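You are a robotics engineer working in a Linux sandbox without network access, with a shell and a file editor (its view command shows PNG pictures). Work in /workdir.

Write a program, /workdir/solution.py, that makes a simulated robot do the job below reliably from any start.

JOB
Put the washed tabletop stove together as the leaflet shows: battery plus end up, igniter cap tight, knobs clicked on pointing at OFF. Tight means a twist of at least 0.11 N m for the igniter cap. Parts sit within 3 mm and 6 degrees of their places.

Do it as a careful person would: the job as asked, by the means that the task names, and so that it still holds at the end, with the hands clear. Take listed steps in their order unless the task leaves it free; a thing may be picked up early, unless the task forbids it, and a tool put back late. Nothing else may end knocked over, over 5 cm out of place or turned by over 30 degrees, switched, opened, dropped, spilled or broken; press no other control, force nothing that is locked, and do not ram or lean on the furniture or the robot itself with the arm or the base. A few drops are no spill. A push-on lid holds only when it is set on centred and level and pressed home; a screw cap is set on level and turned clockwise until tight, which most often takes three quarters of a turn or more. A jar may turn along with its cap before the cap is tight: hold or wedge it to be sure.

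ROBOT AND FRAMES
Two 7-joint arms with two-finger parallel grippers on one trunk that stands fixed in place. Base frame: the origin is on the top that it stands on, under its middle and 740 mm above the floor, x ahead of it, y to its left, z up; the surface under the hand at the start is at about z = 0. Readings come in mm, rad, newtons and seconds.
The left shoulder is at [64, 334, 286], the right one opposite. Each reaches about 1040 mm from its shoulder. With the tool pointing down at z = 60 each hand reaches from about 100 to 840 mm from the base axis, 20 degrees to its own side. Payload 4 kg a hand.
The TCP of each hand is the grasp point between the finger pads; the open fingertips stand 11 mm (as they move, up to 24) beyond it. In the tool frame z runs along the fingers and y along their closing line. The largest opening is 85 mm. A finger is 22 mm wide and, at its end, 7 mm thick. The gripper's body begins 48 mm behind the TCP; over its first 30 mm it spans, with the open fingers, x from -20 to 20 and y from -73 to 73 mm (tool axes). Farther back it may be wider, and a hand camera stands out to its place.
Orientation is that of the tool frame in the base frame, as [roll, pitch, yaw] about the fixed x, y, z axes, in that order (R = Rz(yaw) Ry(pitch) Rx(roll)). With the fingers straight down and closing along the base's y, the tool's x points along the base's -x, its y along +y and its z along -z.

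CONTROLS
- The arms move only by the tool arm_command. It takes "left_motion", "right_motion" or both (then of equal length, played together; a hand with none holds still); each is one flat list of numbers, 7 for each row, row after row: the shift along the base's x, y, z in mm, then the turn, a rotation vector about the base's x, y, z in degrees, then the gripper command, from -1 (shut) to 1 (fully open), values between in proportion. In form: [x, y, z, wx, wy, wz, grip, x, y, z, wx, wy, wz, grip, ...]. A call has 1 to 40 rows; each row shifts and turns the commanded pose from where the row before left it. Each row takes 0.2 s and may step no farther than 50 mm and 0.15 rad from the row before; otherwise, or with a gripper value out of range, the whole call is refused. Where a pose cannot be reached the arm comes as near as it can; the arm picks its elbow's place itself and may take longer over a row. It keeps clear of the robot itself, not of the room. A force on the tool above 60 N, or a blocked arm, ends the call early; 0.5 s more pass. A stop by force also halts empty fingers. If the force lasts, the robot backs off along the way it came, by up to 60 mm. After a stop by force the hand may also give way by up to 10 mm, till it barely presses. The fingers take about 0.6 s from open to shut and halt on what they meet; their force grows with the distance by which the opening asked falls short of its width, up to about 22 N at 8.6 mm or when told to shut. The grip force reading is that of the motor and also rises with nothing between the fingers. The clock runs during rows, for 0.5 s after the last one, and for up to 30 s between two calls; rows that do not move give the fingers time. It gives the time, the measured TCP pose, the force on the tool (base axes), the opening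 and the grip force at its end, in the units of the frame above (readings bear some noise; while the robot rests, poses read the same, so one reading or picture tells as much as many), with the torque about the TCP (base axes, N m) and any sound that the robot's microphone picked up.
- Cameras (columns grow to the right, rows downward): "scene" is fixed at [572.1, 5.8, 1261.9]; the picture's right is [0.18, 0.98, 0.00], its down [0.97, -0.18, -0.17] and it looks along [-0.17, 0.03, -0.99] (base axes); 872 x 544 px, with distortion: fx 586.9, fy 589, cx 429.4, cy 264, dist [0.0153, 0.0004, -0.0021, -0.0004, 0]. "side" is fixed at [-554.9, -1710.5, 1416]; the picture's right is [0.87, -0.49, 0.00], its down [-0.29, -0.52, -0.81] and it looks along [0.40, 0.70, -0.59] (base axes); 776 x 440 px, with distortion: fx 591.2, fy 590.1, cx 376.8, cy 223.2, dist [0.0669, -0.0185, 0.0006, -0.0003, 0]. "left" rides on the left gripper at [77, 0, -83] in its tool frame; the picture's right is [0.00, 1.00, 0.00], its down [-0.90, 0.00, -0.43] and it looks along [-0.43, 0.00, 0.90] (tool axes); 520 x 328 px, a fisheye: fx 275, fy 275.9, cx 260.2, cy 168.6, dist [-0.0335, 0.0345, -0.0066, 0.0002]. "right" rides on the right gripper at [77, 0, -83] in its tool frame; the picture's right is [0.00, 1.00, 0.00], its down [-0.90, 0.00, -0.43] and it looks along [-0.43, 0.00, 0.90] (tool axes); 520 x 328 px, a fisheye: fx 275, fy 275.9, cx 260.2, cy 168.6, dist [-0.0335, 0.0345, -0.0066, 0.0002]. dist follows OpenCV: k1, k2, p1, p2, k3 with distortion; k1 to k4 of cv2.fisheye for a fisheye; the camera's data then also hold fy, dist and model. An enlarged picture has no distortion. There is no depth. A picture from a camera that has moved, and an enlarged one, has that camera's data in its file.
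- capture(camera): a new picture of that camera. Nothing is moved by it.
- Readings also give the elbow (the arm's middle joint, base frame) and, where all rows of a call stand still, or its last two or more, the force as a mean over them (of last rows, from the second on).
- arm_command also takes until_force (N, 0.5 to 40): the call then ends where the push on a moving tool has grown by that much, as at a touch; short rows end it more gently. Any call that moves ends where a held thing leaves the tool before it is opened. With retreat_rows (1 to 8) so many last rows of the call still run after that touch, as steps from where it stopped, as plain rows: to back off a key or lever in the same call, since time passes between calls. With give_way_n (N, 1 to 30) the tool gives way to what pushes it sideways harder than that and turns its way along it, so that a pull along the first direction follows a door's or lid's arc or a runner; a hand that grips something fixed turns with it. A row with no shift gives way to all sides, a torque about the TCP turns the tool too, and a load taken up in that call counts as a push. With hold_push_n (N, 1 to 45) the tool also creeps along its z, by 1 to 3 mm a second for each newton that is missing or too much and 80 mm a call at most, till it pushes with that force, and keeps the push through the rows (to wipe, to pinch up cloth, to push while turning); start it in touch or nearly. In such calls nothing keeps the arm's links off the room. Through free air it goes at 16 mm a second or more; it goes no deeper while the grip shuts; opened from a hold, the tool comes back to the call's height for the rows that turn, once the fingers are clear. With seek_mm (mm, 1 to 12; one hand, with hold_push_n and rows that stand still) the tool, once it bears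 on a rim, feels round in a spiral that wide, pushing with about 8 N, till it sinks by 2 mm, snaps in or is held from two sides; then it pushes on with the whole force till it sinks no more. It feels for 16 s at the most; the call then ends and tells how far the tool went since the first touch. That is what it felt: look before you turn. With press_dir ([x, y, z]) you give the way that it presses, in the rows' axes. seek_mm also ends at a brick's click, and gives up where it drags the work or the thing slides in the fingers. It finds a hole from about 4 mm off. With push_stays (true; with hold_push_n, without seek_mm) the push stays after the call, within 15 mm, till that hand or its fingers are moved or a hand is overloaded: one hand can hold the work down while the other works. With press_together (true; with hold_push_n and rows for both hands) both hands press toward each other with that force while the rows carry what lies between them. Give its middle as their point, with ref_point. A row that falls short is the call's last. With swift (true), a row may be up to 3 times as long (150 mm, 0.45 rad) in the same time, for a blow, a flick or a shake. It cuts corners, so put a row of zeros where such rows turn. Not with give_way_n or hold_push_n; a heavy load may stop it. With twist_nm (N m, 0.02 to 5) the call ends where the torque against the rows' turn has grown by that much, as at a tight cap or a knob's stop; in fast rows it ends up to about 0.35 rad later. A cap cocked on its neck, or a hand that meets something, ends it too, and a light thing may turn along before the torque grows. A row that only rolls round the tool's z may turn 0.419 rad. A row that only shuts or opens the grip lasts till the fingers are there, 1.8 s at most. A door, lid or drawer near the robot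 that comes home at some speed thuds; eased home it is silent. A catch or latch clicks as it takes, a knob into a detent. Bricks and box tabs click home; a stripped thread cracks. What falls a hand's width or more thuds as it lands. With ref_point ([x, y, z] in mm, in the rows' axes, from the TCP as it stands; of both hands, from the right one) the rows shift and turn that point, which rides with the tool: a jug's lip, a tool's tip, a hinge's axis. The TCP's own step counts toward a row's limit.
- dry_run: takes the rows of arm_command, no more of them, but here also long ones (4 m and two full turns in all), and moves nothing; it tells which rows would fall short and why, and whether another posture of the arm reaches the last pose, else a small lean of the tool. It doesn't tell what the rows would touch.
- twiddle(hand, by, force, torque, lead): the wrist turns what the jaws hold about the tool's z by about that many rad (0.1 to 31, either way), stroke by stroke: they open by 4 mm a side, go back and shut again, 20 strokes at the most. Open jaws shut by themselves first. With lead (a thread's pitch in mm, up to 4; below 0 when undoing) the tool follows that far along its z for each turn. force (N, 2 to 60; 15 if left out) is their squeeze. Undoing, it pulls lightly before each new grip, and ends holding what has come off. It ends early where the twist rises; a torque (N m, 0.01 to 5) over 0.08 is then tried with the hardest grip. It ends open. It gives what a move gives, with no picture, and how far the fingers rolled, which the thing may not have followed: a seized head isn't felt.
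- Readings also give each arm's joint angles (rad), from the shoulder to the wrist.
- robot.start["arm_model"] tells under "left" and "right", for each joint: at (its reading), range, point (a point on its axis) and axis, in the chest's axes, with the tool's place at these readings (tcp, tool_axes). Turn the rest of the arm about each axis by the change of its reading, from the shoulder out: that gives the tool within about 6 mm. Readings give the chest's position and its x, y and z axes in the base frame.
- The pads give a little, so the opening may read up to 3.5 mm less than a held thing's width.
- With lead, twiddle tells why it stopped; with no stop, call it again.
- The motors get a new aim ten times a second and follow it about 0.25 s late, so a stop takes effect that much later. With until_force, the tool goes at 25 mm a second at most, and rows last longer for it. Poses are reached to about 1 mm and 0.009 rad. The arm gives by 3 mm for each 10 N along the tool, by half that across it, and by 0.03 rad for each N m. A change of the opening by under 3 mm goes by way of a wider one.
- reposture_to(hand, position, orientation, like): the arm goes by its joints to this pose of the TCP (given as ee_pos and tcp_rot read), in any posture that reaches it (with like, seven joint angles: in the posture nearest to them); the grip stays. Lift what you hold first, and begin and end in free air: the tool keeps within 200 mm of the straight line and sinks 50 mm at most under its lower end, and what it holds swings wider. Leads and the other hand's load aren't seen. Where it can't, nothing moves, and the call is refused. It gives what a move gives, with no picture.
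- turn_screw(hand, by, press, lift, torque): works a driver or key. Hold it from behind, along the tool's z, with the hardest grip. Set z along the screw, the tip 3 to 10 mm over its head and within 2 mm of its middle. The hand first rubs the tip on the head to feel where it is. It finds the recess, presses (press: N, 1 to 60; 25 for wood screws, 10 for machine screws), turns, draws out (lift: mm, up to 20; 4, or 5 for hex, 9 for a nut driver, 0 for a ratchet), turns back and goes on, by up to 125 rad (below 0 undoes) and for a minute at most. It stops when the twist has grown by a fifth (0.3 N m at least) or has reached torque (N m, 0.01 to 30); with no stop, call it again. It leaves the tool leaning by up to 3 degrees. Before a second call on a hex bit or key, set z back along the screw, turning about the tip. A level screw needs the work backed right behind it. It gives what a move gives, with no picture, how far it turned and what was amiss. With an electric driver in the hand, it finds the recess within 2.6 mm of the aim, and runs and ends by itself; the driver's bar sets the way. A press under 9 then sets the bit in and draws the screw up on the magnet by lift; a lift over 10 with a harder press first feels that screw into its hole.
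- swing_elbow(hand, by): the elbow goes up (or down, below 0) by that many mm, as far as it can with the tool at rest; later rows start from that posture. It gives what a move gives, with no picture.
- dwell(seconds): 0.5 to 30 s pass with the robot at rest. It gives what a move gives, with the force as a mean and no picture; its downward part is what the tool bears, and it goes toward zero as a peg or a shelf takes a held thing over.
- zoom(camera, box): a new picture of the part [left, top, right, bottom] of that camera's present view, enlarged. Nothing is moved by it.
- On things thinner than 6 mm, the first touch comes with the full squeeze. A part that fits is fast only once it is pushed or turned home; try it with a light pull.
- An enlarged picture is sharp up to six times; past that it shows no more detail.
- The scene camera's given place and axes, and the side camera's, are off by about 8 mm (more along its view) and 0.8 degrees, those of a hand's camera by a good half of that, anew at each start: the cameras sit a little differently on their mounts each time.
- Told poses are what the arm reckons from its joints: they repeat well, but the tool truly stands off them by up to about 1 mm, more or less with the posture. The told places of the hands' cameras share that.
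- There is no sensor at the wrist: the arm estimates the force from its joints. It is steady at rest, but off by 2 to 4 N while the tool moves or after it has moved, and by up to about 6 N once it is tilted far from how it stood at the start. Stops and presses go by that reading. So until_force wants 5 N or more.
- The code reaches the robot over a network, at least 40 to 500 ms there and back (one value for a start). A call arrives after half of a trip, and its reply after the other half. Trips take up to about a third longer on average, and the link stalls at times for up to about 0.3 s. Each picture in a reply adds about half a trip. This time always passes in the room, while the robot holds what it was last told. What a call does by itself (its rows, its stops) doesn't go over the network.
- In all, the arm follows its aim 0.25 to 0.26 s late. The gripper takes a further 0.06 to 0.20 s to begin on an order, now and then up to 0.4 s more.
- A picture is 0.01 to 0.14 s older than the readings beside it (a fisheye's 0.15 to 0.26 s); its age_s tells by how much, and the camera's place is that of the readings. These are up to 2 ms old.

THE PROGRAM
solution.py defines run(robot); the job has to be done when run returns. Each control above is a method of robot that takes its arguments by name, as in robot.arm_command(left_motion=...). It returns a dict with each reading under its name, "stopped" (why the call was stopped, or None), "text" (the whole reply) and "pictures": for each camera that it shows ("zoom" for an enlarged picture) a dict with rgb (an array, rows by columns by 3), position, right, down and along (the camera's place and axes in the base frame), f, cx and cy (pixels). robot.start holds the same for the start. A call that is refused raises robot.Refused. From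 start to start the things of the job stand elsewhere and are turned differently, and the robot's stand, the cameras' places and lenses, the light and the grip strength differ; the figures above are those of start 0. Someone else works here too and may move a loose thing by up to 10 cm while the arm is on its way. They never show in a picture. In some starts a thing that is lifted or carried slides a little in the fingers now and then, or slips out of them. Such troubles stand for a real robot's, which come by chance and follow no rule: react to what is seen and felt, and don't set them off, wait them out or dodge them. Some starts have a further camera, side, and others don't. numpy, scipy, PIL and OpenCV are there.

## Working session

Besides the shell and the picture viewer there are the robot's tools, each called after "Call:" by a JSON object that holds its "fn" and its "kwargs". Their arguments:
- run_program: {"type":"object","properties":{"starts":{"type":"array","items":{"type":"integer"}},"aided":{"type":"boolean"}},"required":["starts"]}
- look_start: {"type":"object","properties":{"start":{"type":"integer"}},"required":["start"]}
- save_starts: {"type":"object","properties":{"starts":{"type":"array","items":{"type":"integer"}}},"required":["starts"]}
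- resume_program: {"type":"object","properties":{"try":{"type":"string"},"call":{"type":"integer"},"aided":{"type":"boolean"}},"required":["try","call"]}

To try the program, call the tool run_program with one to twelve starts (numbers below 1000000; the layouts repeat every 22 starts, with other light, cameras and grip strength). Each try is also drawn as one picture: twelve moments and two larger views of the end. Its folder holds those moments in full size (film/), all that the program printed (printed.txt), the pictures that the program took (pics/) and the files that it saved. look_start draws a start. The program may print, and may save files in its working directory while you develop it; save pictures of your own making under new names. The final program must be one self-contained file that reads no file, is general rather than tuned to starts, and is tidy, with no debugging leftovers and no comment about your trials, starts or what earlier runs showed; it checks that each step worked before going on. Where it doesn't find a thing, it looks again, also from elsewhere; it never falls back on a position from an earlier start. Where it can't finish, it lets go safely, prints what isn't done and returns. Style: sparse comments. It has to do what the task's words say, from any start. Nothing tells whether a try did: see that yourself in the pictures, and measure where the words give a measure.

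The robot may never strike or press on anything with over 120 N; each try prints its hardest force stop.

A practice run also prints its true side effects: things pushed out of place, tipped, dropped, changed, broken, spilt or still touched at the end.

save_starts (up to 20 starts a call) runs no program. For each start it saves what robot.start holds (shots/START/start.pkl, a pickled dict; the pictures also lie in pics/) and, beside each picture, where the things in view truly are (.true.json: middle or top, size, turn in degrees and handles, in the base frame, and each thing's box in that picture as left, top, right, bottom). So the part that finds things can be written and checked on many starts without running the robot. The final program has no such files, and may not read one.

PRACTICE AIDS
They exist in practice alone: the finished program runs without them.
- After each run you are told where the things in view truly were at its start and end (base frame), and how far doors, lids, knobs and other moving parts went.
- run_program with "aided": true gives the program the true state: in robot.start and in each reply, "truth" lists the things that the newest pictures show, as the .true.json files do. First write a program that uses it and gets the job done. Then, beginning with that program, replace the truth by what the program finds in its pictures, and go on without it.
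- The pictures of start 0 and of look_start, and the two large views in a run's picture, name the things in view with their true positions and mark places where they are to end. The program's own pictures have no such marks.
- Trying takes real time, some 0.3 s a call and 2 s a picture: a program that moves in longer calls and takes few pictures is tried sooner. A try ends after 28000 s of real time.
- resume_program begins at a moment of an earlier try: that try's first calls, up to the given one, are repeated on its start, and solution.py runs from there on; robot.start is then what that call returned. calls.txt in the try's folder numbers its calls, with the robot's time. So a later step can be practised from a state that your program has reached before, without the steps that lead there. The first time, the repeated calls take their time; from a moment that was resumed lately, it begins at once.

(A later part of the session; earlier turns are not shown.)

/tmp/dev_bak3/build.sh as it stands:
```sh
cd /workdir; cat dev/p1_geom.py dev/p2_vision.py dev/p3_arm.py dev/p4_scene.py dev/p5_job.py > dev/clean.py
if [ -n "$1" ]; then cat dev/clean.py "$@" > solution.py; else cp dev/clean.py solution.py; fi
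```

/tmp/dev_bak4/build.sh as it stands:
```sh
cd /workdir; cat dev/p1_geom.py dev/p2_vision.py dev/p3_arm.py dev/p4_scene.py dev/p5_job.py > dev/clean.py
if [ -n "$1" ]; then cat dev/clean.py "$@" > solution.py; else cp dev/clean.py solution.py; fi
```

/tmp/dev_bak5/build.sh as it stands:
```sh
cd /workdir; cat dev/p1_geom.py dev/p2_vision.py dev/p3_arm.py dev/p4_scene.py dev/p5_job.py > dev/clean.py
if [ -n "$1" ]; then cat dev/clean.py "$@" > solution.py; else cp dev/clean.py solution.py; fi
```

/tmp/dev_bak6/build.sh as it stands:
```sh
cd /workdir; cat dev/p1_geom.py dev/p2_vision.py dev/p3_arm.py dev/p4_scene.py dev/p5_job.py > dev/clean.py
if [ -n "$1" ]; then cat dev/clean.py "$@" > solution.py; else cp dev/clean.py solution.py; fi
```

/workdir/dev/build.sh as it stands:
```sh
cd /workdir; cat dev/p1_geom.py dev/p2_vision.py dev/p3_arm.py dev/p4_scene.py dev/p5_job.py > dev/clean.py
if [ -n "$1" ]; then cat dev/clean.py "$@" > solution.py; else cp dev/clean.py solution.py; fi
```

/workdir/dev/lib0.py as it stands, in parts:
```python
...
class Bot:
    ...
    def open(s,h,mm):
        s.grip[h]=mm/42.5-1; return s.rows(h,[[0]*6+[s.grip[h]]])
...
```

View /workdir/pics/m.png

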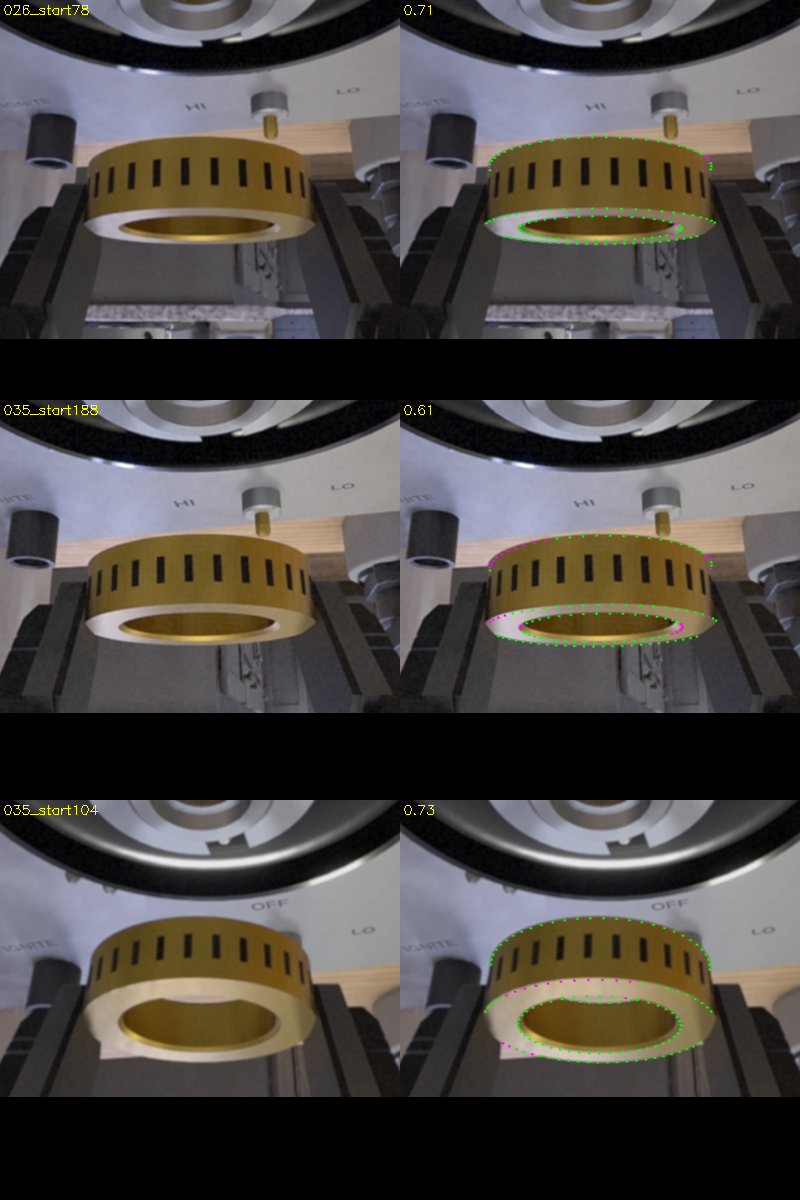

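```bash
cd /workdir; cat dev/p1_geom.py
```

```text
"""Puts the washed tabletop stove together in the order of its leaflet.

Lengths are in mm, angles in degrees (joints in rad), poses are 4 x 4 matrices in the base frame.
"""
from collections import namedtuple
from contextlib import suppress
from functools import lru_cache
from itertools import islice, product

import cv2
import numpy as np
from numpy.linalg import inv, norm
from scipy.spatial.transform import Rotation


# ---------------------------------------------------------------- poses

def shift(x=0.0, y=0.0, z=0.0):
    pose = np.eye(4)
    pose[:3, 3] = x, y, z
    return pose


def turn(axis, degrees):
    i, j = {'x': (1, 2), 'y': (2, 0), 'z': (0, 1)}[axis]
    c, s = np.cos(np.radians(degrees)), np.sin(np.radians(degrees))
    pose = np.eye(4)
    pose[i, i], pose[i, j], pose[j, i], pose[j, j] = c, -s, s, c
    return pose


def pose_of(position, axes):
    pose = shift(*position)
    pose[:3, :3] = axes
    return pose


def nudged(pose, step):
    """The pose after a shift and a rotation vector about its own origin, both in base axes."""
    return pose_of(pose[:3, 3] + step[:3], cv2.Rodrigues(np.radians(step[3:]))[0] @ pose[:3, :3])


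def step_between(a, b):
    return np.r_[b[:3, 3] - a[:3, 3], Rotation.from_matrix(b[:3, :3] @ a[:3, :3].T).as_rotvec(degrees=True)]


def carried(pose, points):
    """Moves rows of x, y, z; further columns (a radius) stay."""
    out = np.array(points, float)
    out[..., :3] = out[..., :3] @ pose[:3, :3].T + pose[:3, 3]
    return out


def wrap(angle, period=360):
    return (angle + period / 2) % period - period / 2


def bearing(vector):
    return np.degrees(np.arctan2(vector[1], vector[0]))


def yaw_of(pose):
    return bearing(pose[:3, 1]) - 90


def tilt_of(pose):
    return np.degrees(np.arccos(np.clip(pose[2, 2], -1, 1)))


def apart(a, b):
    return norm(a[:2, 3] - b[:2, 3])


def around(radius, z, count=24):
    a = np.linspace(0, 2 * np.pi, count, endpoint=False)
    return np.c_[radius * np.cos(a), radius * np.sin(a), np.full(count, z)]


# ---------------------------------------------------------------- shapes

def circle(radius, z, x=0.0, y=0.0):
    """Edges are rows of a point and its tangent."""
    unit = around(1, 0, int(np.clip(2.5 * radius, 20, 100)))
    return np.c_[unit * radius + [x, y, z], -unit[:, 1], unit[:, 0], unit[:, 2]]


def outline(*corners, spacing=2.0):
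    parts = []
    for a, b in zip(np.array(corners[:-1], float), np.array(corners[1:], float)):
        count = int(max(3, norm(b - a) / spacing))
        t = np.linspace(0, 1, count + 2)[1:-1, None]
        parts.append(np.c_[a + t * (b - a), np.tile((b - a) / norm(b - a), (count, 1))])
    return np.vstack(parts)


def rectangle(x0, x1, y0, y1, z, spacing=2.0):
    return outline((x0, y0, z), (x1, y0, z), (x1, y1, z), (x0, y1, z), (x0, y0, z), spacing=spacing)


def moved_edges(pose, edges):
    return np.c_[carried(pose, edges[:, :3]), edges[:, 3:] @ pose[:3, :3].T]


class Shape:
    """A body of upright tubes (x, y, bore, radius, z0, z1) and boxes (yaw, x0, x1, y0, y1, z0, z1).

    Rims, sides and paints look the same at any yaw; marks and mark paints show the yaw.
    """

    def __init__(self, tubes=(), boxes=(), rims=(), marks=(), sides=(), paints=(), mark_paints=()):
        self.tubes = np.array(tubes, float).reshape(-1, 6)
        self.boxes = np.array(boxes, float).reshape(-1, 7)
        self.rims = np.vstack([np.zeros((0, 6)), *rims])
        self.marks = np.vstack([np.zeros((0, 6)), *marks])
        self.sides, self.paints, self.mark_paints = sides, list(paints), list(mark_paints)
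        self.hull = np.vstack(
            [around(radius, z, 36) + [x, y, 0] for x, y, _, radius, *ends in self.tubes for z in ends]
            + [carried(turn('z', box[0]), list(product(box[1:3], box[3:5], box[5:]))) for box in self.boxes])
        self.radius, self.height = norm(self.hull[:, :2], axis=1).max(), self.hull[:, 2].max()
        self.reach = np.hypot(self.radius, self.height / 2 - self.hull[:, 2].min()) + 2

    def distance(self, points):
        x, y, z = (points[..., i, None] for i in range(3))
        cx, cy, bore, radius, z0, z1 = self.tubes.T
        r = np.hypot(x - cx, y - cy)
        to_tubes = [np.maximum(r - radius, np.where(bore > 0, bore, -1e3) - r), np.maximum(z0 - z, z - z1)]
        yaw, x0, x1, y0, y1, z0, z1 = self.boxes.T
        c, s = np.cos(np.radians(yaw)), np.sin(np.radians(yaw))
        u, v = c * x + s * y, c * y - s * x
        to_boxes = [np.maximum(x0 - u, u - x1), np.maximum(y0 - v, v - y1), np.maximum(z0 - z, z - z1)]
        signed = [norm(np.maximum(d, 0), axis=0) + np.minimum(np.max(d, axis=0), 0) for d in (to_tubes, to_boxes)]
        return np.concatenate(signed, -1).min(-1, initial=1e3)

    def edges(self, eye=(0, 0), marks=True):
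        parts = [self.rims, self.marks] if marks else [self.rims]
        for x, y, radius, z0, z1 in self.sides:
            towards = np.arctan2(eye[1] - y, eye[0] - x)
            spread = np.arccos(radius / max(radius, np.hypot(eye[0] - x, eye[1] - y)))
            for a in (towards - spread, towards + spread):
                foot = x + radius * np.cos(a), y + radius * np.sin(a)
                parts.append(outline((*foot, z0), (*foot, z1), spacing=1.5))
        return np.vstack(parts)


class Thing:
    def __init__(self, kind, pose, shape=None):
        self.kind, self.pose, self.shape = kind, pose, shape or SHAPES[kind]
        self.score, self.view, self.fitted, self.astray = 0.0, None, False, False

    def distance(self, points):
        return self.shape.distance(carried(inv(self.pose), points))

    def middle(self):
        return carried(self.pose, [0, 0, self.shape.height / 2])

    def hull(self):
        return carried(self.pose, self.shape.hull)

    def paints(self):
        """Grey metal and enamel mirror the table wherever they don't face up."""
        placed = [(name, carried(self.pose, points)) for name, points in self.shape.paints
                  if name != 'enamel' or self.pose[2, 2] > 0.6]
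        return [(name, p[p[:, 2] > p[:, 2].max() - 3.5] if name == 'grey' else p) for name, p in placed]


DECK = 68.0
BURNERS = ((-105, 30), (105, 30))
STEMS = ((-105, -90), (105, -90))
TUBE = (0, -90)
AXES, DIAGONALS = (0, 90, 180, 270), (45, 135, 225, 315)
PEGS = [carried(shift(*burner) @ turn('z', 45), [r, side, 0])[:2]
        for burner in BURNERS for r in (-78, 78) for side in (-6.6, 6.6)]
BRASS = np.vstack([around(r, z, 12) + [x, y, 0] for spots, r, heights in (
    (STEMS, 2.9, (79, 82, 85)), (BURNERS, 7.9, (76, 82, 88))) for x, y in spots for z in heights])


def spokes(angles, radii, z):
    return np.array([carried(turn('z', a), [r, 0, z]) for a in angles for r in radii])


SHAPES = {
    'drip pan': Shape(
        [(0, 0, 31, 61.6, 0, 4), (0, 0, 58, 62, 2, 16)],
        rims=[circle(62, 16), circle(61.6, 0), circle(31, 4), circle(31, 0)],
        paints=[('enamel', np.vstack([around(38, 4), around(50, 4)]))]),
    'burner head': Shape(
        [(0, 0, 8.6, 25.9, 0, 20.3), (0, 0, 10.8, 15.9, 20.3, 25)],
        rims=[circle(25.9, 20.3), circle(25.9, 0), circle(10.85, 25), circle(15.9, 25), circle(8.6, 20.6)],
        marks=[outline((-5.1, -25.4, 20.3), (-5.1, -18, 20.3), (5.1, -18, 20.3), (5.1, -25.4, 20.3), spacing=1)],
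        sides=[(0, 0, 25.9, 0, 20.3)],
        paints=[('grey', np.vstack([around(r, z), around(r, 0), around(25.8, z - 13, 48)]))
                for r, z in ((22, 20.3), (13, 25))]),
    'flame ring': Shape(
        [(0, 0, 17, 25, 0, 13)],
        rims=[circle(25, 13), circle(25, 0), circle(17.65, 13), circle(17, 0)],
        paints=[('brass', np.vstack([around(21.3, 13), around(24.9, 3), around(17.1, 7)]))]),
    'burner cap': Shape(
        [(0, 0, 0, 25.8, 6.3, 11.5), (0, 0, 0, 24, 6.3, 12), (0, 0, 0, 16, 0, 6.3)],
        rims=[circle(25.8, 11.3), circle(25.7, 6.3)],
        paints=[('glossy', np.vstack([around(20, 12), around(6, 12)]))]),
    'pan support': Shape(
        [(0, 0, 63.8, 71.1, 0, 8)],
        [(a, r0, r1, -2.8, 2.8, z0, z1) for a in DIAGONALS
         for r0, r1, z0, z1 in ((30.5, 75.5, 50, 59.6), (67.5, 75.5, 0, 59), (67.5, 84, 0, 8.5))],
        rims=[circle(71.1, 7.8), circle(63.8, 7.8), circle(71.1, 0), circle(63.8, 0)],
        marks=[moved_edges(turn('z', a), e) for a in DIAGONALS
               for e in (rectangle(30.5, 74.7, -2.7, 2.7, 59.4, spacing=3), rectangle(78, 83.2, -2.7, 2.7, 8.4))],
        paints=[('dark', around(67.5, 8, 48))], mark_paints=[('dark', spokes(DIAGONALS, range(34, 74, 5), 60))]),
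    'wok ring': Shape(
        [(0, 0, 52, 60, 0, 17)],
        [(a, r0, r1, -2.9, 2.9, z0, z1) for a in AXES for r0, r1, z0, z1 in ((54, 61, 17, 28), (58, 65, 28, 40))],
        rims=[circle(60.1, 17.1), circle(52, 17.1), circle(60.1, 0), circle(52, 0)],
        marks=[moved_edges(turn('z', a), e) for a in AXES
               for e in (rectangle(61, 65.7, -2.9, 2.9, 40), outline((60, -2.9, 17), (65.7, -2.9, 39.3)),
                         outline((60, 2.9, 17), (65.7, 2.9, 39.3)))],
        paints=[('dark', around(56, 17, 48))], mark_paints=[('dark', spokes(AXES, (62, 63.5, 65), 40))]),
    'battery': Shape(
        [(0, 0, 0, 7, 0, 48.3), (0, 0, 0, 2.6, 48.3, 50)],
        rims=[circle(6.95, 48.3), circle(7, 34), circle(7, 0), circle(2.6, 50)[::2]], sides=[(0, 0, 7, 0, 36)],
        paints=[('green', np.vstack([around(6.3, z) for z in heights])) for heights in ((5, 10), (20, 27))]
        + [('bare', np.vstack([around(6.3, 40, 12), around(6.3, 45, 12), around(5, 48.3, 12)]))]),
    'holder': Shape(
        [(0, 0, 0, 20, 0, 4), (0, 0, 0, 11.5, 4, 18)],
        rims=[circle(20, 4), circle(11.5, 18), circle(7.7, 17)],
        paints=[('grey', around(16, 4))]),
    'igniter cap': Shape(
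        [(0, 0, 0, 16, 0, 27.5), (0, 0, 0, 10, 27.5, 30)],
        rims=[circle(15.9, 27.4), circle(15.9, 0), circle(10, 29.6)], sides=[(0, 0, 16.45, 3, 24)],
        paints=[('red', around(6, 30)), ('dark', np.vstack([around(13.3, 27.5), around(15.9, 14, 12)]))]),
    'bezel': Shape(
        [(0, 0, 8.7, 23, 0, 9)],
        rims=[circle(23, 9), circle(9.6, 9)],
        paints=[('mirror', around(16, 9))]),
    'knob': Shape(
        [(0, 0, 0, 18, 0, 12), (0, 0, 0, 17, 12, 13)], [(0, -4.3, 4.3, -16.8, 16.8, 12, 27.7)],
        rims=[circle(17, 12.9), circle(18, 0)], sides=[(0, 0, 18, 0, 11)],
        marks=[rectangle(-1.4, 1.4, 2.9, 15.2, 28.1, spacing=0.8), rectangle(-4.15, 4.15, -16.7, 16.7, 27.5)],
        paints=[('red', np.vstack([around(13, 13), around(17.9, 6, 12)]))],
        mark_paints=[('pale', spokes([90], range(5, 14), 28.1))]),
    'burner': Shape(
        [(0, 0, 0, 30, DECK, 72), (0, 0, 0, 8, DECK, 90)],
        rims=[circle(29, 73), circle(30, DECK), circle(6, 91)], sides=[(0, 0, 8, 73, 88)],
        paints=[('pale', around(19, 73))]),
    'stove': Shape(
        [t for x, y in BURNERS for t in ((x, y, 0, 30, DECK, 72), (x, y, 0, 8, DECK, 90),
                                         (x, y - 22.5, 0, 2.5, DECK, 92))]
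        + [t for x, y in STEMS for t in ((x, y, 0, 8, DECK, 77), (x, y, 0, 3, DECK, 86))]
        + [(*TUBE, 0, 11, DECK, 90)],
        [(0, -210, 210, -125, 125, 0, DECK)],
        marks=[rectangle(-210, 210, -125, 125, DECK, spacing=8), circle(11, 90, *TUBE), circle(11, DECK, *TUBE)]
        + [circle(r, z, x, y) for x, y in BURNERS for r, z in ((28.5, 73), (30, DECK), (6, 91), (8, 73))]
        + [circle(r, z, x, y) for x, y in STEMS for r, z in ((8, DECK), (7, 77.4), (3, 77.4), (2, 87))]
        + [circle(2.6, DECK, x, y)[::2] for x, y in PEGS],
        sides=[(x, y, 8, 73, 88) for x, y in BURNERS] + [(x, y, 3, 78, 85) for x, y in STEMS]
        + [(x, y, 8, DECK, 76.5) for x, y in STEMS] + [(*TUBE, 11, DECK, 90)]),
    'leaflet': Shape(boxes=[(0, 0, 297, -210, 210, -4, 0)], marks=[rectangle(0, 297, -210, 210, 0, spacing=8)]),
}


# ---------------------------------------------------------------- the hand

DOWN = turn('x', 180)


def tip_length(width):
    """How far the fingertips stand beyond the TCP; they swing on a parallel linkage."""
    return np.sqrt(57.15 ** 2 - (width / 2 - 6.3) ** 2) - 33.2


@lru_cache(None)
def hand_balls(width):
    """Balls (x, y, z, radius) in the tool frame that cover fingers, body, camera and wrist."""
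    tip, half = tip_length(width), width / 2
    finger = [(x, half + 3.7, tip - back, 3.7) for x in (-7.3, 0, 7.3) for back in (3.7, 10, 17, 26, 34)]
    finger += [(0, half + 7, tip - back, 7) for back in (14, 23, 32)]
    finger += [(x, half + 14, tip - 47, 13) for x in (-5, 5)]
    finger += [(0, 33 + half / 2, -66, 21), (0, 20 + 0.6 * half, -42, 15), (0, 17, -68, 21)]
    body = [(0, 0, -100, 42), (0, 0, -135, 46), (-28, 0, -135, 30), (55, 0, -110, 16), (82, 0, -94, 22)]
    wrist = [(50, y, -170, 32) for y in (-25, 25)] + [(0, 0, z, 52) for z in (-180, -225, -270, -310)]
    return np.array([(x, side * y, z, r) for x, y, z, r in finger for side in (-1, 1)] + body + wrist, float)


def finger_shape(width):
    tip, half = tip_length(width), width / 2
    boxes = ((-11, 11, half, half + 7.5, tip - 38, tip), (-8, 8, half + 5, half + 15, tip - 40, tip - 7),
             (-14, 14, half, half + 26, -70, tip - 38), (-20, 20, 0, 60, -90, -50))
    return Shape(boxes=[(a, *box) for a in (0, 180) for box in boxes])
```

```bash
cd /workdir; cat dev/p4_scene.py
```

```text
# ---------------------------------------------------------------- getting about and finding things

COUNTS = {'drip pan': 2, 'burner head': 2, 'flame ring': 2, 'burner cap': 2, 'pan support': 2, 'wok ring': 1,
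          'igniter cap': 1, 'bezel': 2, 'knob': 2, 'holder': 1, 'battery': 1}
ROLLERS = ('battery', 'burner head', 'igniter cap', 'knob')
CELLS = np.array([(x, y, 10.0) for x in range(-30, 700, 35) for y in range(-800, 840, 35)])


def lying(kind):
    return shift(-SHAPES[kind].height / 2, 0, SHAPES[kind].radius) @ turn('y', 90)


def resting_poses(kind, spot, toppled=False):
    """Groups of poses in which the part may rest on a level surface."""
    if kind == 'battery' or (toppled and kind in ROLLERS):
        return [[spot], [spot @ shift(z=SHAPES[kind].height) @ DOWN],
                [spot @ turn('z', a) @ lying(kind) for a in range(0, 360, 24)]]
    return [[spot]]


def leaning_poses(kind, spot):
    """Tilted poses over the spot, with the lowest point on its level."""
    step, poses = 12 if SHAPES[kind].radius > 50 else 18, []
    for tilt in range(0, 130 if kind in ROLLERS else 91, step):
        thing = Thing(kind, turn('y', tilt))
        lean = shift(-thing.middle()[0], 0, -thing.hull()[:, 2].min()) @ thing.pose
        count = max(1, 4 * round(90 * np.sin(np.radians(tilt)) / step))
        poses += [spot @ turn('z', 360 * i / count) @ lean for i in range(count)]
    return poses


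def by_likelihood(found):
    """Marks down sightings in unusual poses, and puts the best first."""
    for thing in found:
        tilt = round(tilt_of(thing.pose))
        thing.score *= 0.8 if tilt > 150 else 1 if tilt < 3 or (thing.kind == 'battery' and not thing.astray) else 0.9
    return sorted(found, key=lambda t: -t.score)


def surroundings(thing, margin):
    """Points that enclose the thing."""
    shape = thing.shape
    return carried(thing.pose, np.vstack([around(shape.radius + margin, z, 16) for z in (0, shape.height)]
                                         + [[(0, 0, -margin), (0, 0, shape.height + margin)]]))


def clash(a, b):
    """Whether two sightings cannot both be true."""
    if {a.kind, b.kind} == {'battery', 'holder'}:
        return False
    if a.astray or b.astray:
        return 'stove' not in (a.kind, b.kind) and norm((a.middle() - b.middle())[:2]) < (25 if a.kind == b.kind else 6)
    if 'stove' in (a.kind, b.kind):
        return min(a.distance(b.middle()), b.distance(a.middle())) < 0
    return norm(a.middle() - b.middle()) < 0.85 * (a.shape.tubes[0, 3] + b.shape.tubes[0, 3]) + 4


def evidence(thing):
    """A shape with more edges is less likely to match by chance."""
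    return (thing.score - 0.35) * np.sqrt(len(thing.shape.edges()))


class Workplace:
    def __init__(self, robot):
        self.robot, self.readings, self.room = robot, dict(robot.start), Room()
        self.arms = [Arm(robot, self.readings, name) for name in ('left', 'right')]
        self.scene = Camera(robot, 'scene', self.arms)
        self.cameras = {arm: Camera(robot, arm.name, self.arms, arm) for arm in self.arms}
        self.unseen = np.ones(len(CELLS), bool)
        self.stove, self.area, self.dropped, self.calibrated, self.disproved = None, None, {}, [], []

    def other(self, arm):
        return self.arms[arm is self.arms[0]]

    def riders(self, arm, load):
        """Balls that cover the hand and its load, in the tool frame."""
        balls = hand_balls(round(max(arm.width, arm.opening)))
        return np.vstack([balls, load_balls(load.shape, inv(arm.tool) @ load.pose)]) if load else balls

    def route(self, arm, goal, load=None):
        return plan_route(self.room, arm, arm.joints, arm.tool, goal, self.riders(arm, load), [load])

    def parking(self, arm, space, leeway=45):
        """Legs that take the arm away from the space that the other one needs; None if it can't get clear."""
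        def room_left(q, margin):
            balls = arm.balls(q)
            balls[:, 3] += np.minimum(margin, 10 + 10 * np.arange(len(balls)))
            return gap_between(balls[balls[:, 3] > min(margin + 6, 60)], space)

        now, neighbour = room_left(arm.joints, leeway), self.other(arm).balls()
        spots = [arm.polar_pose(arm.side * azimuth, radius, z) for azimuth in range(-30, 91, 10)
                 for radius, z in ((300, 190), (400, 200), (520, 200)) if now < 0]
        gaps = [(room_left(arm.posture(spot), leeway), spot) for spot in spots
                if self.room.gap(carried(spot, hand_balls(85))) > 0]
        for gap, spot in sorted(gaps, key=lambda pair: 0.04 * apart(pair[1], arm.tool) - min(pair[0], 65)):
            route = gap > now + 5 and room_left(arm.posture(spot), 10) > 0 and self.route(arm, spot)
            if route and gap_between(route.swept, neighbour) > min(20, gap_between(arm.balls(), neighbour) - 3):
                return route.legs + [[]] * int(room_left(route.joints, leeway) < min(0, gap - 3))
        return [] if room_left(arm.joints, 10) > 0 else None

    def follow(self, arm, legs):
        """Tells whether the arm got to the end."""
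        for i, leg in enumerate(legs):
            stopped = (i and arm.reposture(arm.tool)) or (leg and arm.glide(*leg, rest=2))
            if stopped:
                raise Trouble(stopped)
            if leg and not arm.is_at(leg[-1]):
                return False
        return True

    def travel(self, arm, goal, load=None):
        for leeway in (35, 70, 100):
            route = self.route(arm, goal, load)
            aside = route and self.parking(self.other(arm), route.swept, leeway)
            if aside is None:
                break
            self.follow(self.other(arm), aside)
            if self.follow(arm, route.legs):
                return
        raise Trouble(f'the {arm.name} arm finds no free way')

    def untangle(self):
        """Brings an arm whose shoulder starts bent backwards into the usual posture."""
        for arm in self.arms:
            if arm.joints[1] < 0:
                azimuth = bearing(arm.to_wrist(arm.tool))
                arm.reposture(arm.polar_pose(azimuth, 400, 300, 0.5 * wrap(heading_of(arm.tool) - azimuth)))

    def loose(self):
        return [t for t in self.room.things if t.kind in COUNTS and t.kind != 'holder' and not t.fitted]

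    def missing(self, trust=0.5):
        return [kind for kind, count in COUNTS.items()
                if sum(t.score >= trust for t in self.room.of_kind(kind)) < count]

    def note(self, thing):
        """Adds a sighting, unless better ones speak against it."""
        things = self.room.things
        rivals = [t for t in things if t.kind != 'leaflet' and not t.fitted and clash(t, thing)]
        kin = sorted((t for t in self.room.of_kind(thing.kind) if t not in rivals), key=lambda t: t.score)
        if len(kin) >= COUNTS[thing.kind]:
            rivals.append(kin[0])
        if all(evidence(t) < evidence(thing) for t in rivals):
            things[:] = [t for t in things if t not in rivals] + [thing]

    def note_all(self, found, trust):
        for thing in sorted(found, key=lambda t: -t.score):
            if thing.score >= trust and not any(t.kind == thing.kind and apart(t.pose, thing.pose) < 12
                                                and t.pose[:3, 2] @ thing.pose[:3, 2] > 0.9 for t in self.disproved):
                self.note(thing)

    def doubt(self, things):
        """These are to be looked for again, and any clear new sighting overrules them."""
        for thing in things:
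            thing.score = min(thing.score, 0.52)

    def forget(self, thing, fallen=False):
        self.room.things.remove(thing)
        if fallen:
            self.dropped[thing.kind] = np.r_[thing.middle()[:2], DECK / 2]

    def disprove(self, thing):
        self.forget(thing)
        self.disproved.append(thing)

    def take_in(self, view, trust):
        middle = view.point_at(view.size / 2, 0)
        reach = min(430, 0.55 * view.size.max() / view.scale(middle))
        if not self.stove:
            self.find_stove(view, shift(*middle), reach)
        for kind in self.missing(0.7):
            found = self.find_loose(view, kind, middle, reach, COUNTS[kind])
            hints = self.green_spots(view) if kind == 'battery' else []
            hints += [t.middle() for t in found if 0.3 < t.score < 0.75 and not hints]
            found += [t for hint in hints for t in self.find_loose(view, kind, hint, 20)]
            self.note_all(found, trust)
            if kind in self.dropped and kind in self.missing():
                spot = self.dropped[kind]
                areas = ([(hint, 30) for hint in hints] if kind == 'battery'
                         else [(middle, reach)] * (view.camera is self.scene) if spot is None else [(spot, 150)])
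                self.note_all([thing for area in areas for thing in self.find_fallen(view, kind, *area)], trust)
        if self.area is None:
            self.room.place_walls(25 if self.calibrated else 0)

    def find_fallen(self, view, kind, near, reach):
        if not view.in_sight(around(reach / 2, 0) + near).any():
            return []
        table, deck = (view.onto_level(near, z + 15) - [0, 0, 15] for z in (0, DECK))
        found = self.find_loose(view, kind, table, reach, toppled=True) + self.find_astray(view, kind, table, reach)
        found += self.find_astray(view, kind, deck, reach) if self.stove.distance(deck) < reach else []
        drawings = self.room.of_kind('leaflet')
        return [t for t in found if tilt_of(t.pose) < 30 or all(d.distance(t.middle()) > 40 for d in drawings)]

    def find_astray(self, view, kind, near, reach, skip=None):
        """Looks for a part that has come to rest on or against something else, with its foot at the level of near."""
        others = [t for t in self.room.things if t is not skip and t.score > 0]

        def rests(guess, slack=12):
            middle, points = guess.middle(), np.vstack([guess.hull(), guess.middle()])
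            gaps = np.min([t.distance(points) for t in (*others, self.room.mast, self.room.pillars) if t is self.stove
                           or norm(t.middle() - middle) < t.shape.reach + guess.shape.reach], 0)
            propped = points[:, 2] > near[2] + (slack + 3 if 30 < tilt_of(guess.pose) < 80 else -slack)
            twins = [t for t in others if t.kind == kind or {t.kind, kind} == {'battery', 'holder'}]
            return (gaps.min() > 3.5 - slack and (gaps[propped] < slack).any()
                    and all(norm(t.middle() - middle) > min(45, 1.1 * t.shape.radius) for t in twins))

        spot = shift(*near) @ turn('z', yaw_of(self.stove.pose))
        found = find(view, kind, leaning_poses(kind, spot), reach, 5, others, ANY_WAY, rests)
        for poses in resting_poses(kind, spot, True):
            found += find(view, kind, poses, reach, 3, others, plausible=rests)
        for thing in found:
            thing.astray = True
            thing.score *= ramp(view.in_sight(view.own_edges(thing)[:, :3], others).mean(), 0.15, 0.6)
        return by_likelihood([thing for thing in found if rests(thing, 7)])

    def green_spots(self, view):
        green = cv2.GaussianBlur(colour_match('green', view.tone), (0, 0), 3)
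        peaks = np.argwhere((green == cv2.dilate(green, np.ones((41, 41), np.uint8))) & (green > 0.2))
        spots = []
        for spot in (view.point_at(peak[::-1], 15) for peak in sorted(peaks, key=lambda peak: -green[tuple(peak)])):
            if all(norm(spot - other) > 20 for other in spots):
                spots.append(spot)
        return [spot for spot in spots[:30] if self.on_table(view, Thing('battery', shift(*spot[:2])))
                or ('battery' in self.dropped and self.stove.distance(view.onto_level(spot, DECK)) < 20)][:4]

    def find_loose(self, view, kind, near, reach, count=1, others=(), toppled=False):
        others = others or self.room.of_kind('stove')
        found = [thing for poses in resting_poses(kind, shift(*near[:2]), toppled)
                 for thing in find(view, kind, poses, reach, count, others,
                                   plausible=lambda guess: reach < 30 or self.on_table(view, guess))]
        for holder in self.room.of_kind('holder') if kind == 'battery' else ():
            if abs(holder.middle() - near)[:2].max() < reach + 10:
                found = [t for t in found if norm((t.middle() - holder.middle())[:2]) > 20]
                found += [self.in_holder(view, holder, poses[0]) for poses in resting_poses(kind, shift(z=4))[:2]]
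        return by_likelihood(found)

    def on_table(self, view, thing):
        fixed = [self.room.mast, self.room.pillars, *self.room.of_kind('stove')]
        if any(t.distance(thing.middle()) < 5 for t in fixed):
            return False
        ring = around(thing.shape.reach + 6, 0, 36) + thing.middle() * [1, 1, 0]
        ring = ring[view.in_sight(ring, [thing, *fixed])]
        return len(ring) > 5 and view.shows('table', ring) > 0.35

    def in_holder(self, view, holder, pose):
        battery, holder = Thing('battery', holder.pose @ pose), Thing('holder', holder.pose)
        fit([view], [battery, holder], ON_LEVEL, 4)
        fit([view], [battery], (0.3, 0.3, 0.1, 1, 1, 1), 1, [holder])
        battery.score, battery.view = appraise(view, battery, [holder]), view
        return battery

    def find_stove(self, view, near, reach):
        for burner in find(view, 'burner', [near], reach, 2):
            if burner.score > 0.55 and not self.stove:
                wide = view.camera.look(around(300, DECK) + burner.pose[:3, 3])
                poses = [burner.pose @ turn('z', a) @ shift(-x, -y) for x, y in BURNERS for a in np.arange(0, 360, 0.5)]
                stove = Thing('stove', best_poses(wide, poses, SHAPES['stove'].marks[::2], blur=1)[0])
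                fit([wide], [stove], (10, 10, 8, 0.01, 0.01, 5), 5)
                if appraise(wide, stove) > 0.62:
                    stove.score, stove.view, self.stove = 9, wide, stove
                    self.room.things[:] = [t for t in self.room.things if not clash(t, stove)] + [stove]

    def find_leaflet(self):
        """The leaflet leans back behind the stove; if it isn't seen, it may be anywhere there."""
        back = carried(self.stove.pose, self.stove.shape.marks[:, :3])[:, 0].max()
        poses = [shift(back + x, self.stove.pose[1, 3] + y) @ turn('z', yaw) @ turn('y', -60)
                 for x, y, yaw in product(range(0, 140, 5), range(-70, 71, 5), np.arange(-7.5, 8, 1.5))]
        edges = SHAPES['leaflet'].marks
        view = self.scene.look(np.vstack([carried(pose, edges[:, :3]) for pose in poses[::97]]))
        options = [Thing('leaflet', pose) for pose in best_poses(view, poses, edges[::2], blur=2.5)[:40:5]]
        for option in options:
            fit([view], [option], (10, 10, 2, 0.1, 0.5, 3), 6)
            option.score, option.view = appraise(view, option, [self.stove]), view
        best = max(options, key=lambda option: option.score)
        self.room.things += [best] if best.score > 0.55 else [
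            Thing('leaflet', shift(back + x, self.stove.pose[1, 3] + y) @ turn('y', -60))
            for x, y in product((15, 100), (-20, 20))]
        self.room.place_walls(0)

    def open_cells(self, balls):
        """The cells of the table that the scene camera sees past the robot."""
        fixed = [(*t[:2], z, t[3]) for t in (*self.room.mast.shape.tubes, *self.room.pillars.shape.tubes)
                 for z in np.arange(t[4] + t[3] / 2, min(t[5], self.scene.mount[2, 3] - 120), t[3])]
        pixels = self.scene.pixels(CELLS)
        return (((pixels > 8) & (pixels < self.scene.size - 8)).all(1)
                & ~shaded(CELLS, self.scene.mount[:3, 3], np.vstack([fixed, np.vstack(balls) + [0, 0, 0, 12]]), 8))

    def scan(self, done, trust, width=800):
        """Takes enlarged scene pictures of what hasn't been seen yet."""
        pixels, visible = self.scene.pixels(CELLS), self.open_cells([arm.balls() for arm in self.arms])
        per_mm = self.scene.f / self.scene.mount[2, 3]
        half = width / 2 * per_mm * self.scene.size / self.scene.size[0]
        covers = (abs(pixels[:, None] - pixels) < half - 45 * per_mm).all(2)
        while not done():
            gains = covers @ (self.unseen * visible * self.promise())
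            best = gains.argmax()
            if gains[best] < 1.5:
                return
            self.take_in(self.scene.zoom(pixels[best] - half, pixels[best] + half), trust)
            self.unseen &= ~(covers[best] & visible)

    def promise(self):
        """How likely each cell is to hold a part: they lie near one another, or near where they fell."""
        spots = [t.middle() for t in self.room.things if t.kind != 'leaflet'] or [CELLS.mean(0)]
        nearest = norm(CELLS[:, None] - np.array(spots), axis=2).min(1)
        falls = [self.dropped[kind] for kind in self.missing() if kind in self.dropped]
        taken = [self.room.mast, self.room.pillars] + ([] if falls else self.room.things)
        by_fall = sum(ramp(norm(CELLS - spot, axis=1), 200, 100) for spot in falls if spot is not None)
        return np.all([t.distance(CELLS) > 15 for t in taken], 0) * (0.1 + ramp(nearest, 380, 180) + 8 * by_fall)

    def look_from_elsewhere(self, trust, with_scene):
        """Moves the arm that uncovers most for the scene camera, or sees most with its own."""
        wanted, options = self.unseen * self.promise(), []
        height = max([230] + [t.shape.height + 30 for t in self.room.unsafe])
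        for arm, azimuth, radius, twist in product(self.arms, range(-90, 91, 15), (350, 480), (0, -140, 140)):
            tool = arm.polar_pose(arm.side * azimuth, radius, height, twist)
            balls = [arm.balls(arm.posture(tool)), self.other(arm).balls()]
            pixels = self.cameras[arm].pixels(CELLS, tool) / self.cameras[arm].size
            own = ((pixels > [0.16, 0.42]) & (pixels < [0.84, 0.92])).all(1) & (arm in self.calibrated)
            gain = wanted @ (own | (with_scene & self.open_cells(balls)))
            options.append((gain * (1 - abs(twist) / 700), wanted @ own, own, arm, tool))
        for gain, own_gain, own, arm, tool in sorted(options, key=lambda option: -option[0]):
            if gain > 0.3 and self.room.gap(carried(tool, hand_balls(85))) > 10 and self.route(arm, tool):
                arm.width = 85
                self.travel(arm, tool)
                if own_gain > 0.3:
                    self.take_in(self.cameras[arm].zoom((0, 70), self.cameras[arm].size), trust)
                    self.unseen &= ~own | (with_scene & self.open_cells([arm.balls() for arm in self.arms]))
                return True
        return False

    def sweep(self, done, trust, width=0):
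        """Goes over the whole table once; without a width for the scene pictures, with the hand cameras alone."""
        for _ in range(8):
            if width:
                self.scan(done, trust, width)
            if done() or not self.look_from_elsewhere(trust, width > 0):
                break
        self.unseen[:] |= not done()
        return done()

    def survey(self, done):
        """Searches till done. A part that fell may stand on edge on the stove, so the hands keep above that."""
        sizes = [2 * SHAPES[kind].radius for kind in self.missing() if kind in self.dropped]
        self.room.unsafe = [Thing('stove', self.stove.pose, Shape(boxes=[(0, -210, 210, -125, 125, 0, DECK + size)]))
                            for size in sizes]
        try:
            if self.sweep(done, 0.6, 800) or self.sweep(done, 0.6):
                return True
            self.disproved = []
            self.dropped.update(dict.fromkeys(self.missing() if self.stove else ()))
            self.doubt(self.loose())
            return self.sweep(done, 0.5, 560)
        finally:
            self.room.unsafe = []

    def calibrate(self, arm):
        """Finds how the hand's camera sits, and the stove's exact pose, from views over both burners."""
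        camera, options, views = self.cameras[arm], [], []
        for burner in BURNERS:
            x, y, _ = carried(self.stove.pose, [*burner, 0])
            azimuth = bearing(np.array([x, y]) - arm.shoulder[:2])
            first = 1 if wrap(heading_of(arm.tool) - azimuth) > 0 else -1
            tools = [shift(x, y, z) @ turn('z', azimuth + first * twist) @ DOWN
                     for z, twist in ((170, 95), (150, 0), (150, -85))]
            gap = min(self.room.gap(carried(tool, hand_balls(85))) for tool in tools)
            options.append((max(map(arm.strain, tools)) + ramp(gap, 20, 0) + apart(tools[0], arm.tool) / 4000, tools))
        (_, tools), (_, farther) = sorted(options, key=lambda option: option[0])
        arm.width = 85
        for tool in (*tools, nudged(farther[1], step_between(farther[1], tools[1]) / 4)):
            if self.route(arm, tool):
                self.travel(arm, tool)
                views.append(camera.zoom(camera.size * [0.17, 0.12], camera.size * [0.83, 1]))
        if len(views) < 2:
            return
        stove = Thing('stove', self.stove.pose.copy())
        stove.pose[2, 3] = 0
        spot = min((stove.pose @ shift(*burner) for burner in BURNERS), key=lambda pose: apart(pose, tools[0]))
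        sightings = [(view, b.pose[:2, 3]) for view in views[:3] for b in find(view, 'burner', [spot], 55,
                     spread=(10, 10, 8, 0.01, 0.01, 0.01))[:1] if b.score > 0.4]
        if len(sightings) < 2:
            return
        terms = np.vstack([np.c_[np.eye(2), -view.holder[:2, :2]] for view, _ in sightings])
        solved = np.linalg.lstsq(terms, np.concatenate([xy for _, xy in sightings]), rcond=None)[0]
        stove.pose = shift(*(solved[:2] - spot[:2, 3])) @ stove.pose
        told, camera.mount = camera.mount, shift(*solved[2:]) @ camera.mount
        for slack in (7, 4, 2):
            fit(views, [stove], (10, 10, 0.01, 0.01, 0.01, 2), slack, camera_spread=(5, 5, 7, 0.5, 0.5, 0.5))
        if min(appraise(view, stove) for view in views) < 0.4:
            camera.mount = told
            return
        if not self.calibrated:
            self.align_scene(stove.pose)
        self.calibrated.append(arm)

    def align_scene(self, stove_pose):
        """Corrects the scene camera by the stove's true pose, and with it all that it has found."""
        before = self.scene.mount
        pivot, seen = stove_pose[:3, 3] - before[:3, 3], self.stove.pose[:3, 3] - before[:3, 3]
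        tip = np.degrees(np.cross(seen, pivot) / norm(seen) / norm(pivot))
        self.scene.mount = nudged(before, np.r_[pivot * (1 - norm(seen) / norm(pivot)), tip])
        self.stove.pose = stove_pose
        for slack in (6, 3):
            fit([self.stove.view], [self.stove], (1e-3,) * 6, slack, camera_spread=(8, 8, 12, 0.8, 0.8, 0.8))
        for thing in self.room.things:
            if thing is not self.stove and thing.view:
                height, upright = thing.middle()[2], turn('z', -yaw_of(thing.pose)) @ thing.pose
                thing.pose = self.scene.mount @ inv(before) @ thing.pose
                middle = thing.view.onto_level(thing.middle(), height)
                thing.pose = turn('z', yaw_of(thing.pose)) @ upright
                thing.pose = shift(*(middle - thing.middle())) @ thing.pose

    def find_everything(self):
        self.untangle()
        if not self.survey(lambda: self.stove):
            raise Trouble('the stove is not to be seen')
        self.find_leaflet()
        for arm in self.arms * 2:
            if arm not in self.calibrated:
                self.scan(lambda: not self.missing(0.7), 0.6)
                self.calibrate(arm)
        if not self.calibrated:
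            raise Trouble('the hand cameras do not show the stove')
        self.room.place_walls(25)
        self.survey(lambda: not self.missing())
        self.area = cv2.convexHull(np.float32([t.middle()[:2] for t in self.room.things if t.kind != 'leaflet']))
```

```bash
cd /workdir; bash dev/build.sh; cat > /tmp/un.py <<'E'
import ast,re,collections
src=open('/workdir/solution.py').read();t=ast.parse(src)
defs=set()
for n in ast.walk(t):
    if isinstance(n,(ast.FunctionDef,ast.ClassDef)): defs.add(n.name)
    if isinstance(n,ast.Name) and isinstance(n.ctx,ast.Store): defs.add(n.id)
    if isinstance(n,ast.Attribute) and isinstance(n.ctx,ast.Store): defs.add(n.attr)
    if isinstance(n,ast.alias): defs.add(n.asname or n.name)
used=set()
for n in ast.walk(t):
    if isinstance(n,ast.Name) and isinstance(n.ctx,ast.Load): used.add(n.id)
    if isinstance(n,ast.Attribute) and isinstance(n.ctx,ast.Load): used.add(n.attr)
print('unused',sorted(defs-used))
for f in ast.walk(t):
    if isinstance(f,ast.FunctionDef):
        st={n.id for n in ast.walk(f) if isinstance(n,ast.Name) and isinstance(n.ctx,ast.Store)}|{a.arg for a in f.args.args}
        ld={n.id for n in ast.walk(f) if isinstance(n,ast.Name) and isinstance(n.ctx,ast.Load)}
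        if st-ld-{'_','self'}: print(f.name,st-ld-{'_','self'})
import builtins
args={a.arg for n in ast.walk(t) if isinstance(n,ast.arguments) for a in n.args+n.kwonlyargs+[x for x in (n.vararg,n.kwarg) if x]}
exc={n.name for n in ast.walk(t) if isinstance(n,ast.ExceptHandler)}
print('undefined',{n.id for n in ast.walk(t) if isinstance(n,ast.Name)}-defs-args-exc-set(dir(builtins)))
E
python3 /tmp/un.py; grep -n "#" solution.py | cut -c1-160; grep -n "open(\|truth\|print(" solution.py
```

```text
unused ['_', 'run']
undefined set()
16:# ---------------------------------------------------------------- poses
79:# ---------------------------------------------------------------- shapes
260:# ---------------------------------------------------------------- the hand
290:# ---------------------------------------------------------------- vision
626:# ---------------------------------------------------------------- arms
929:# ---------------------------------------------------------------- getting about and finding things
1357:# ---------------------------------------------------------------- the job
1364:# Width between the pads, spare opening, height of the fingertips, turn that changes nothing, way down onto the seat.
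1854:                print(f'Trying again: {trouble}.')
1897:            print(f'Giving up: {trouble}. Not fitted: {", ".join(kind for kind, _ in steps)}.')
```

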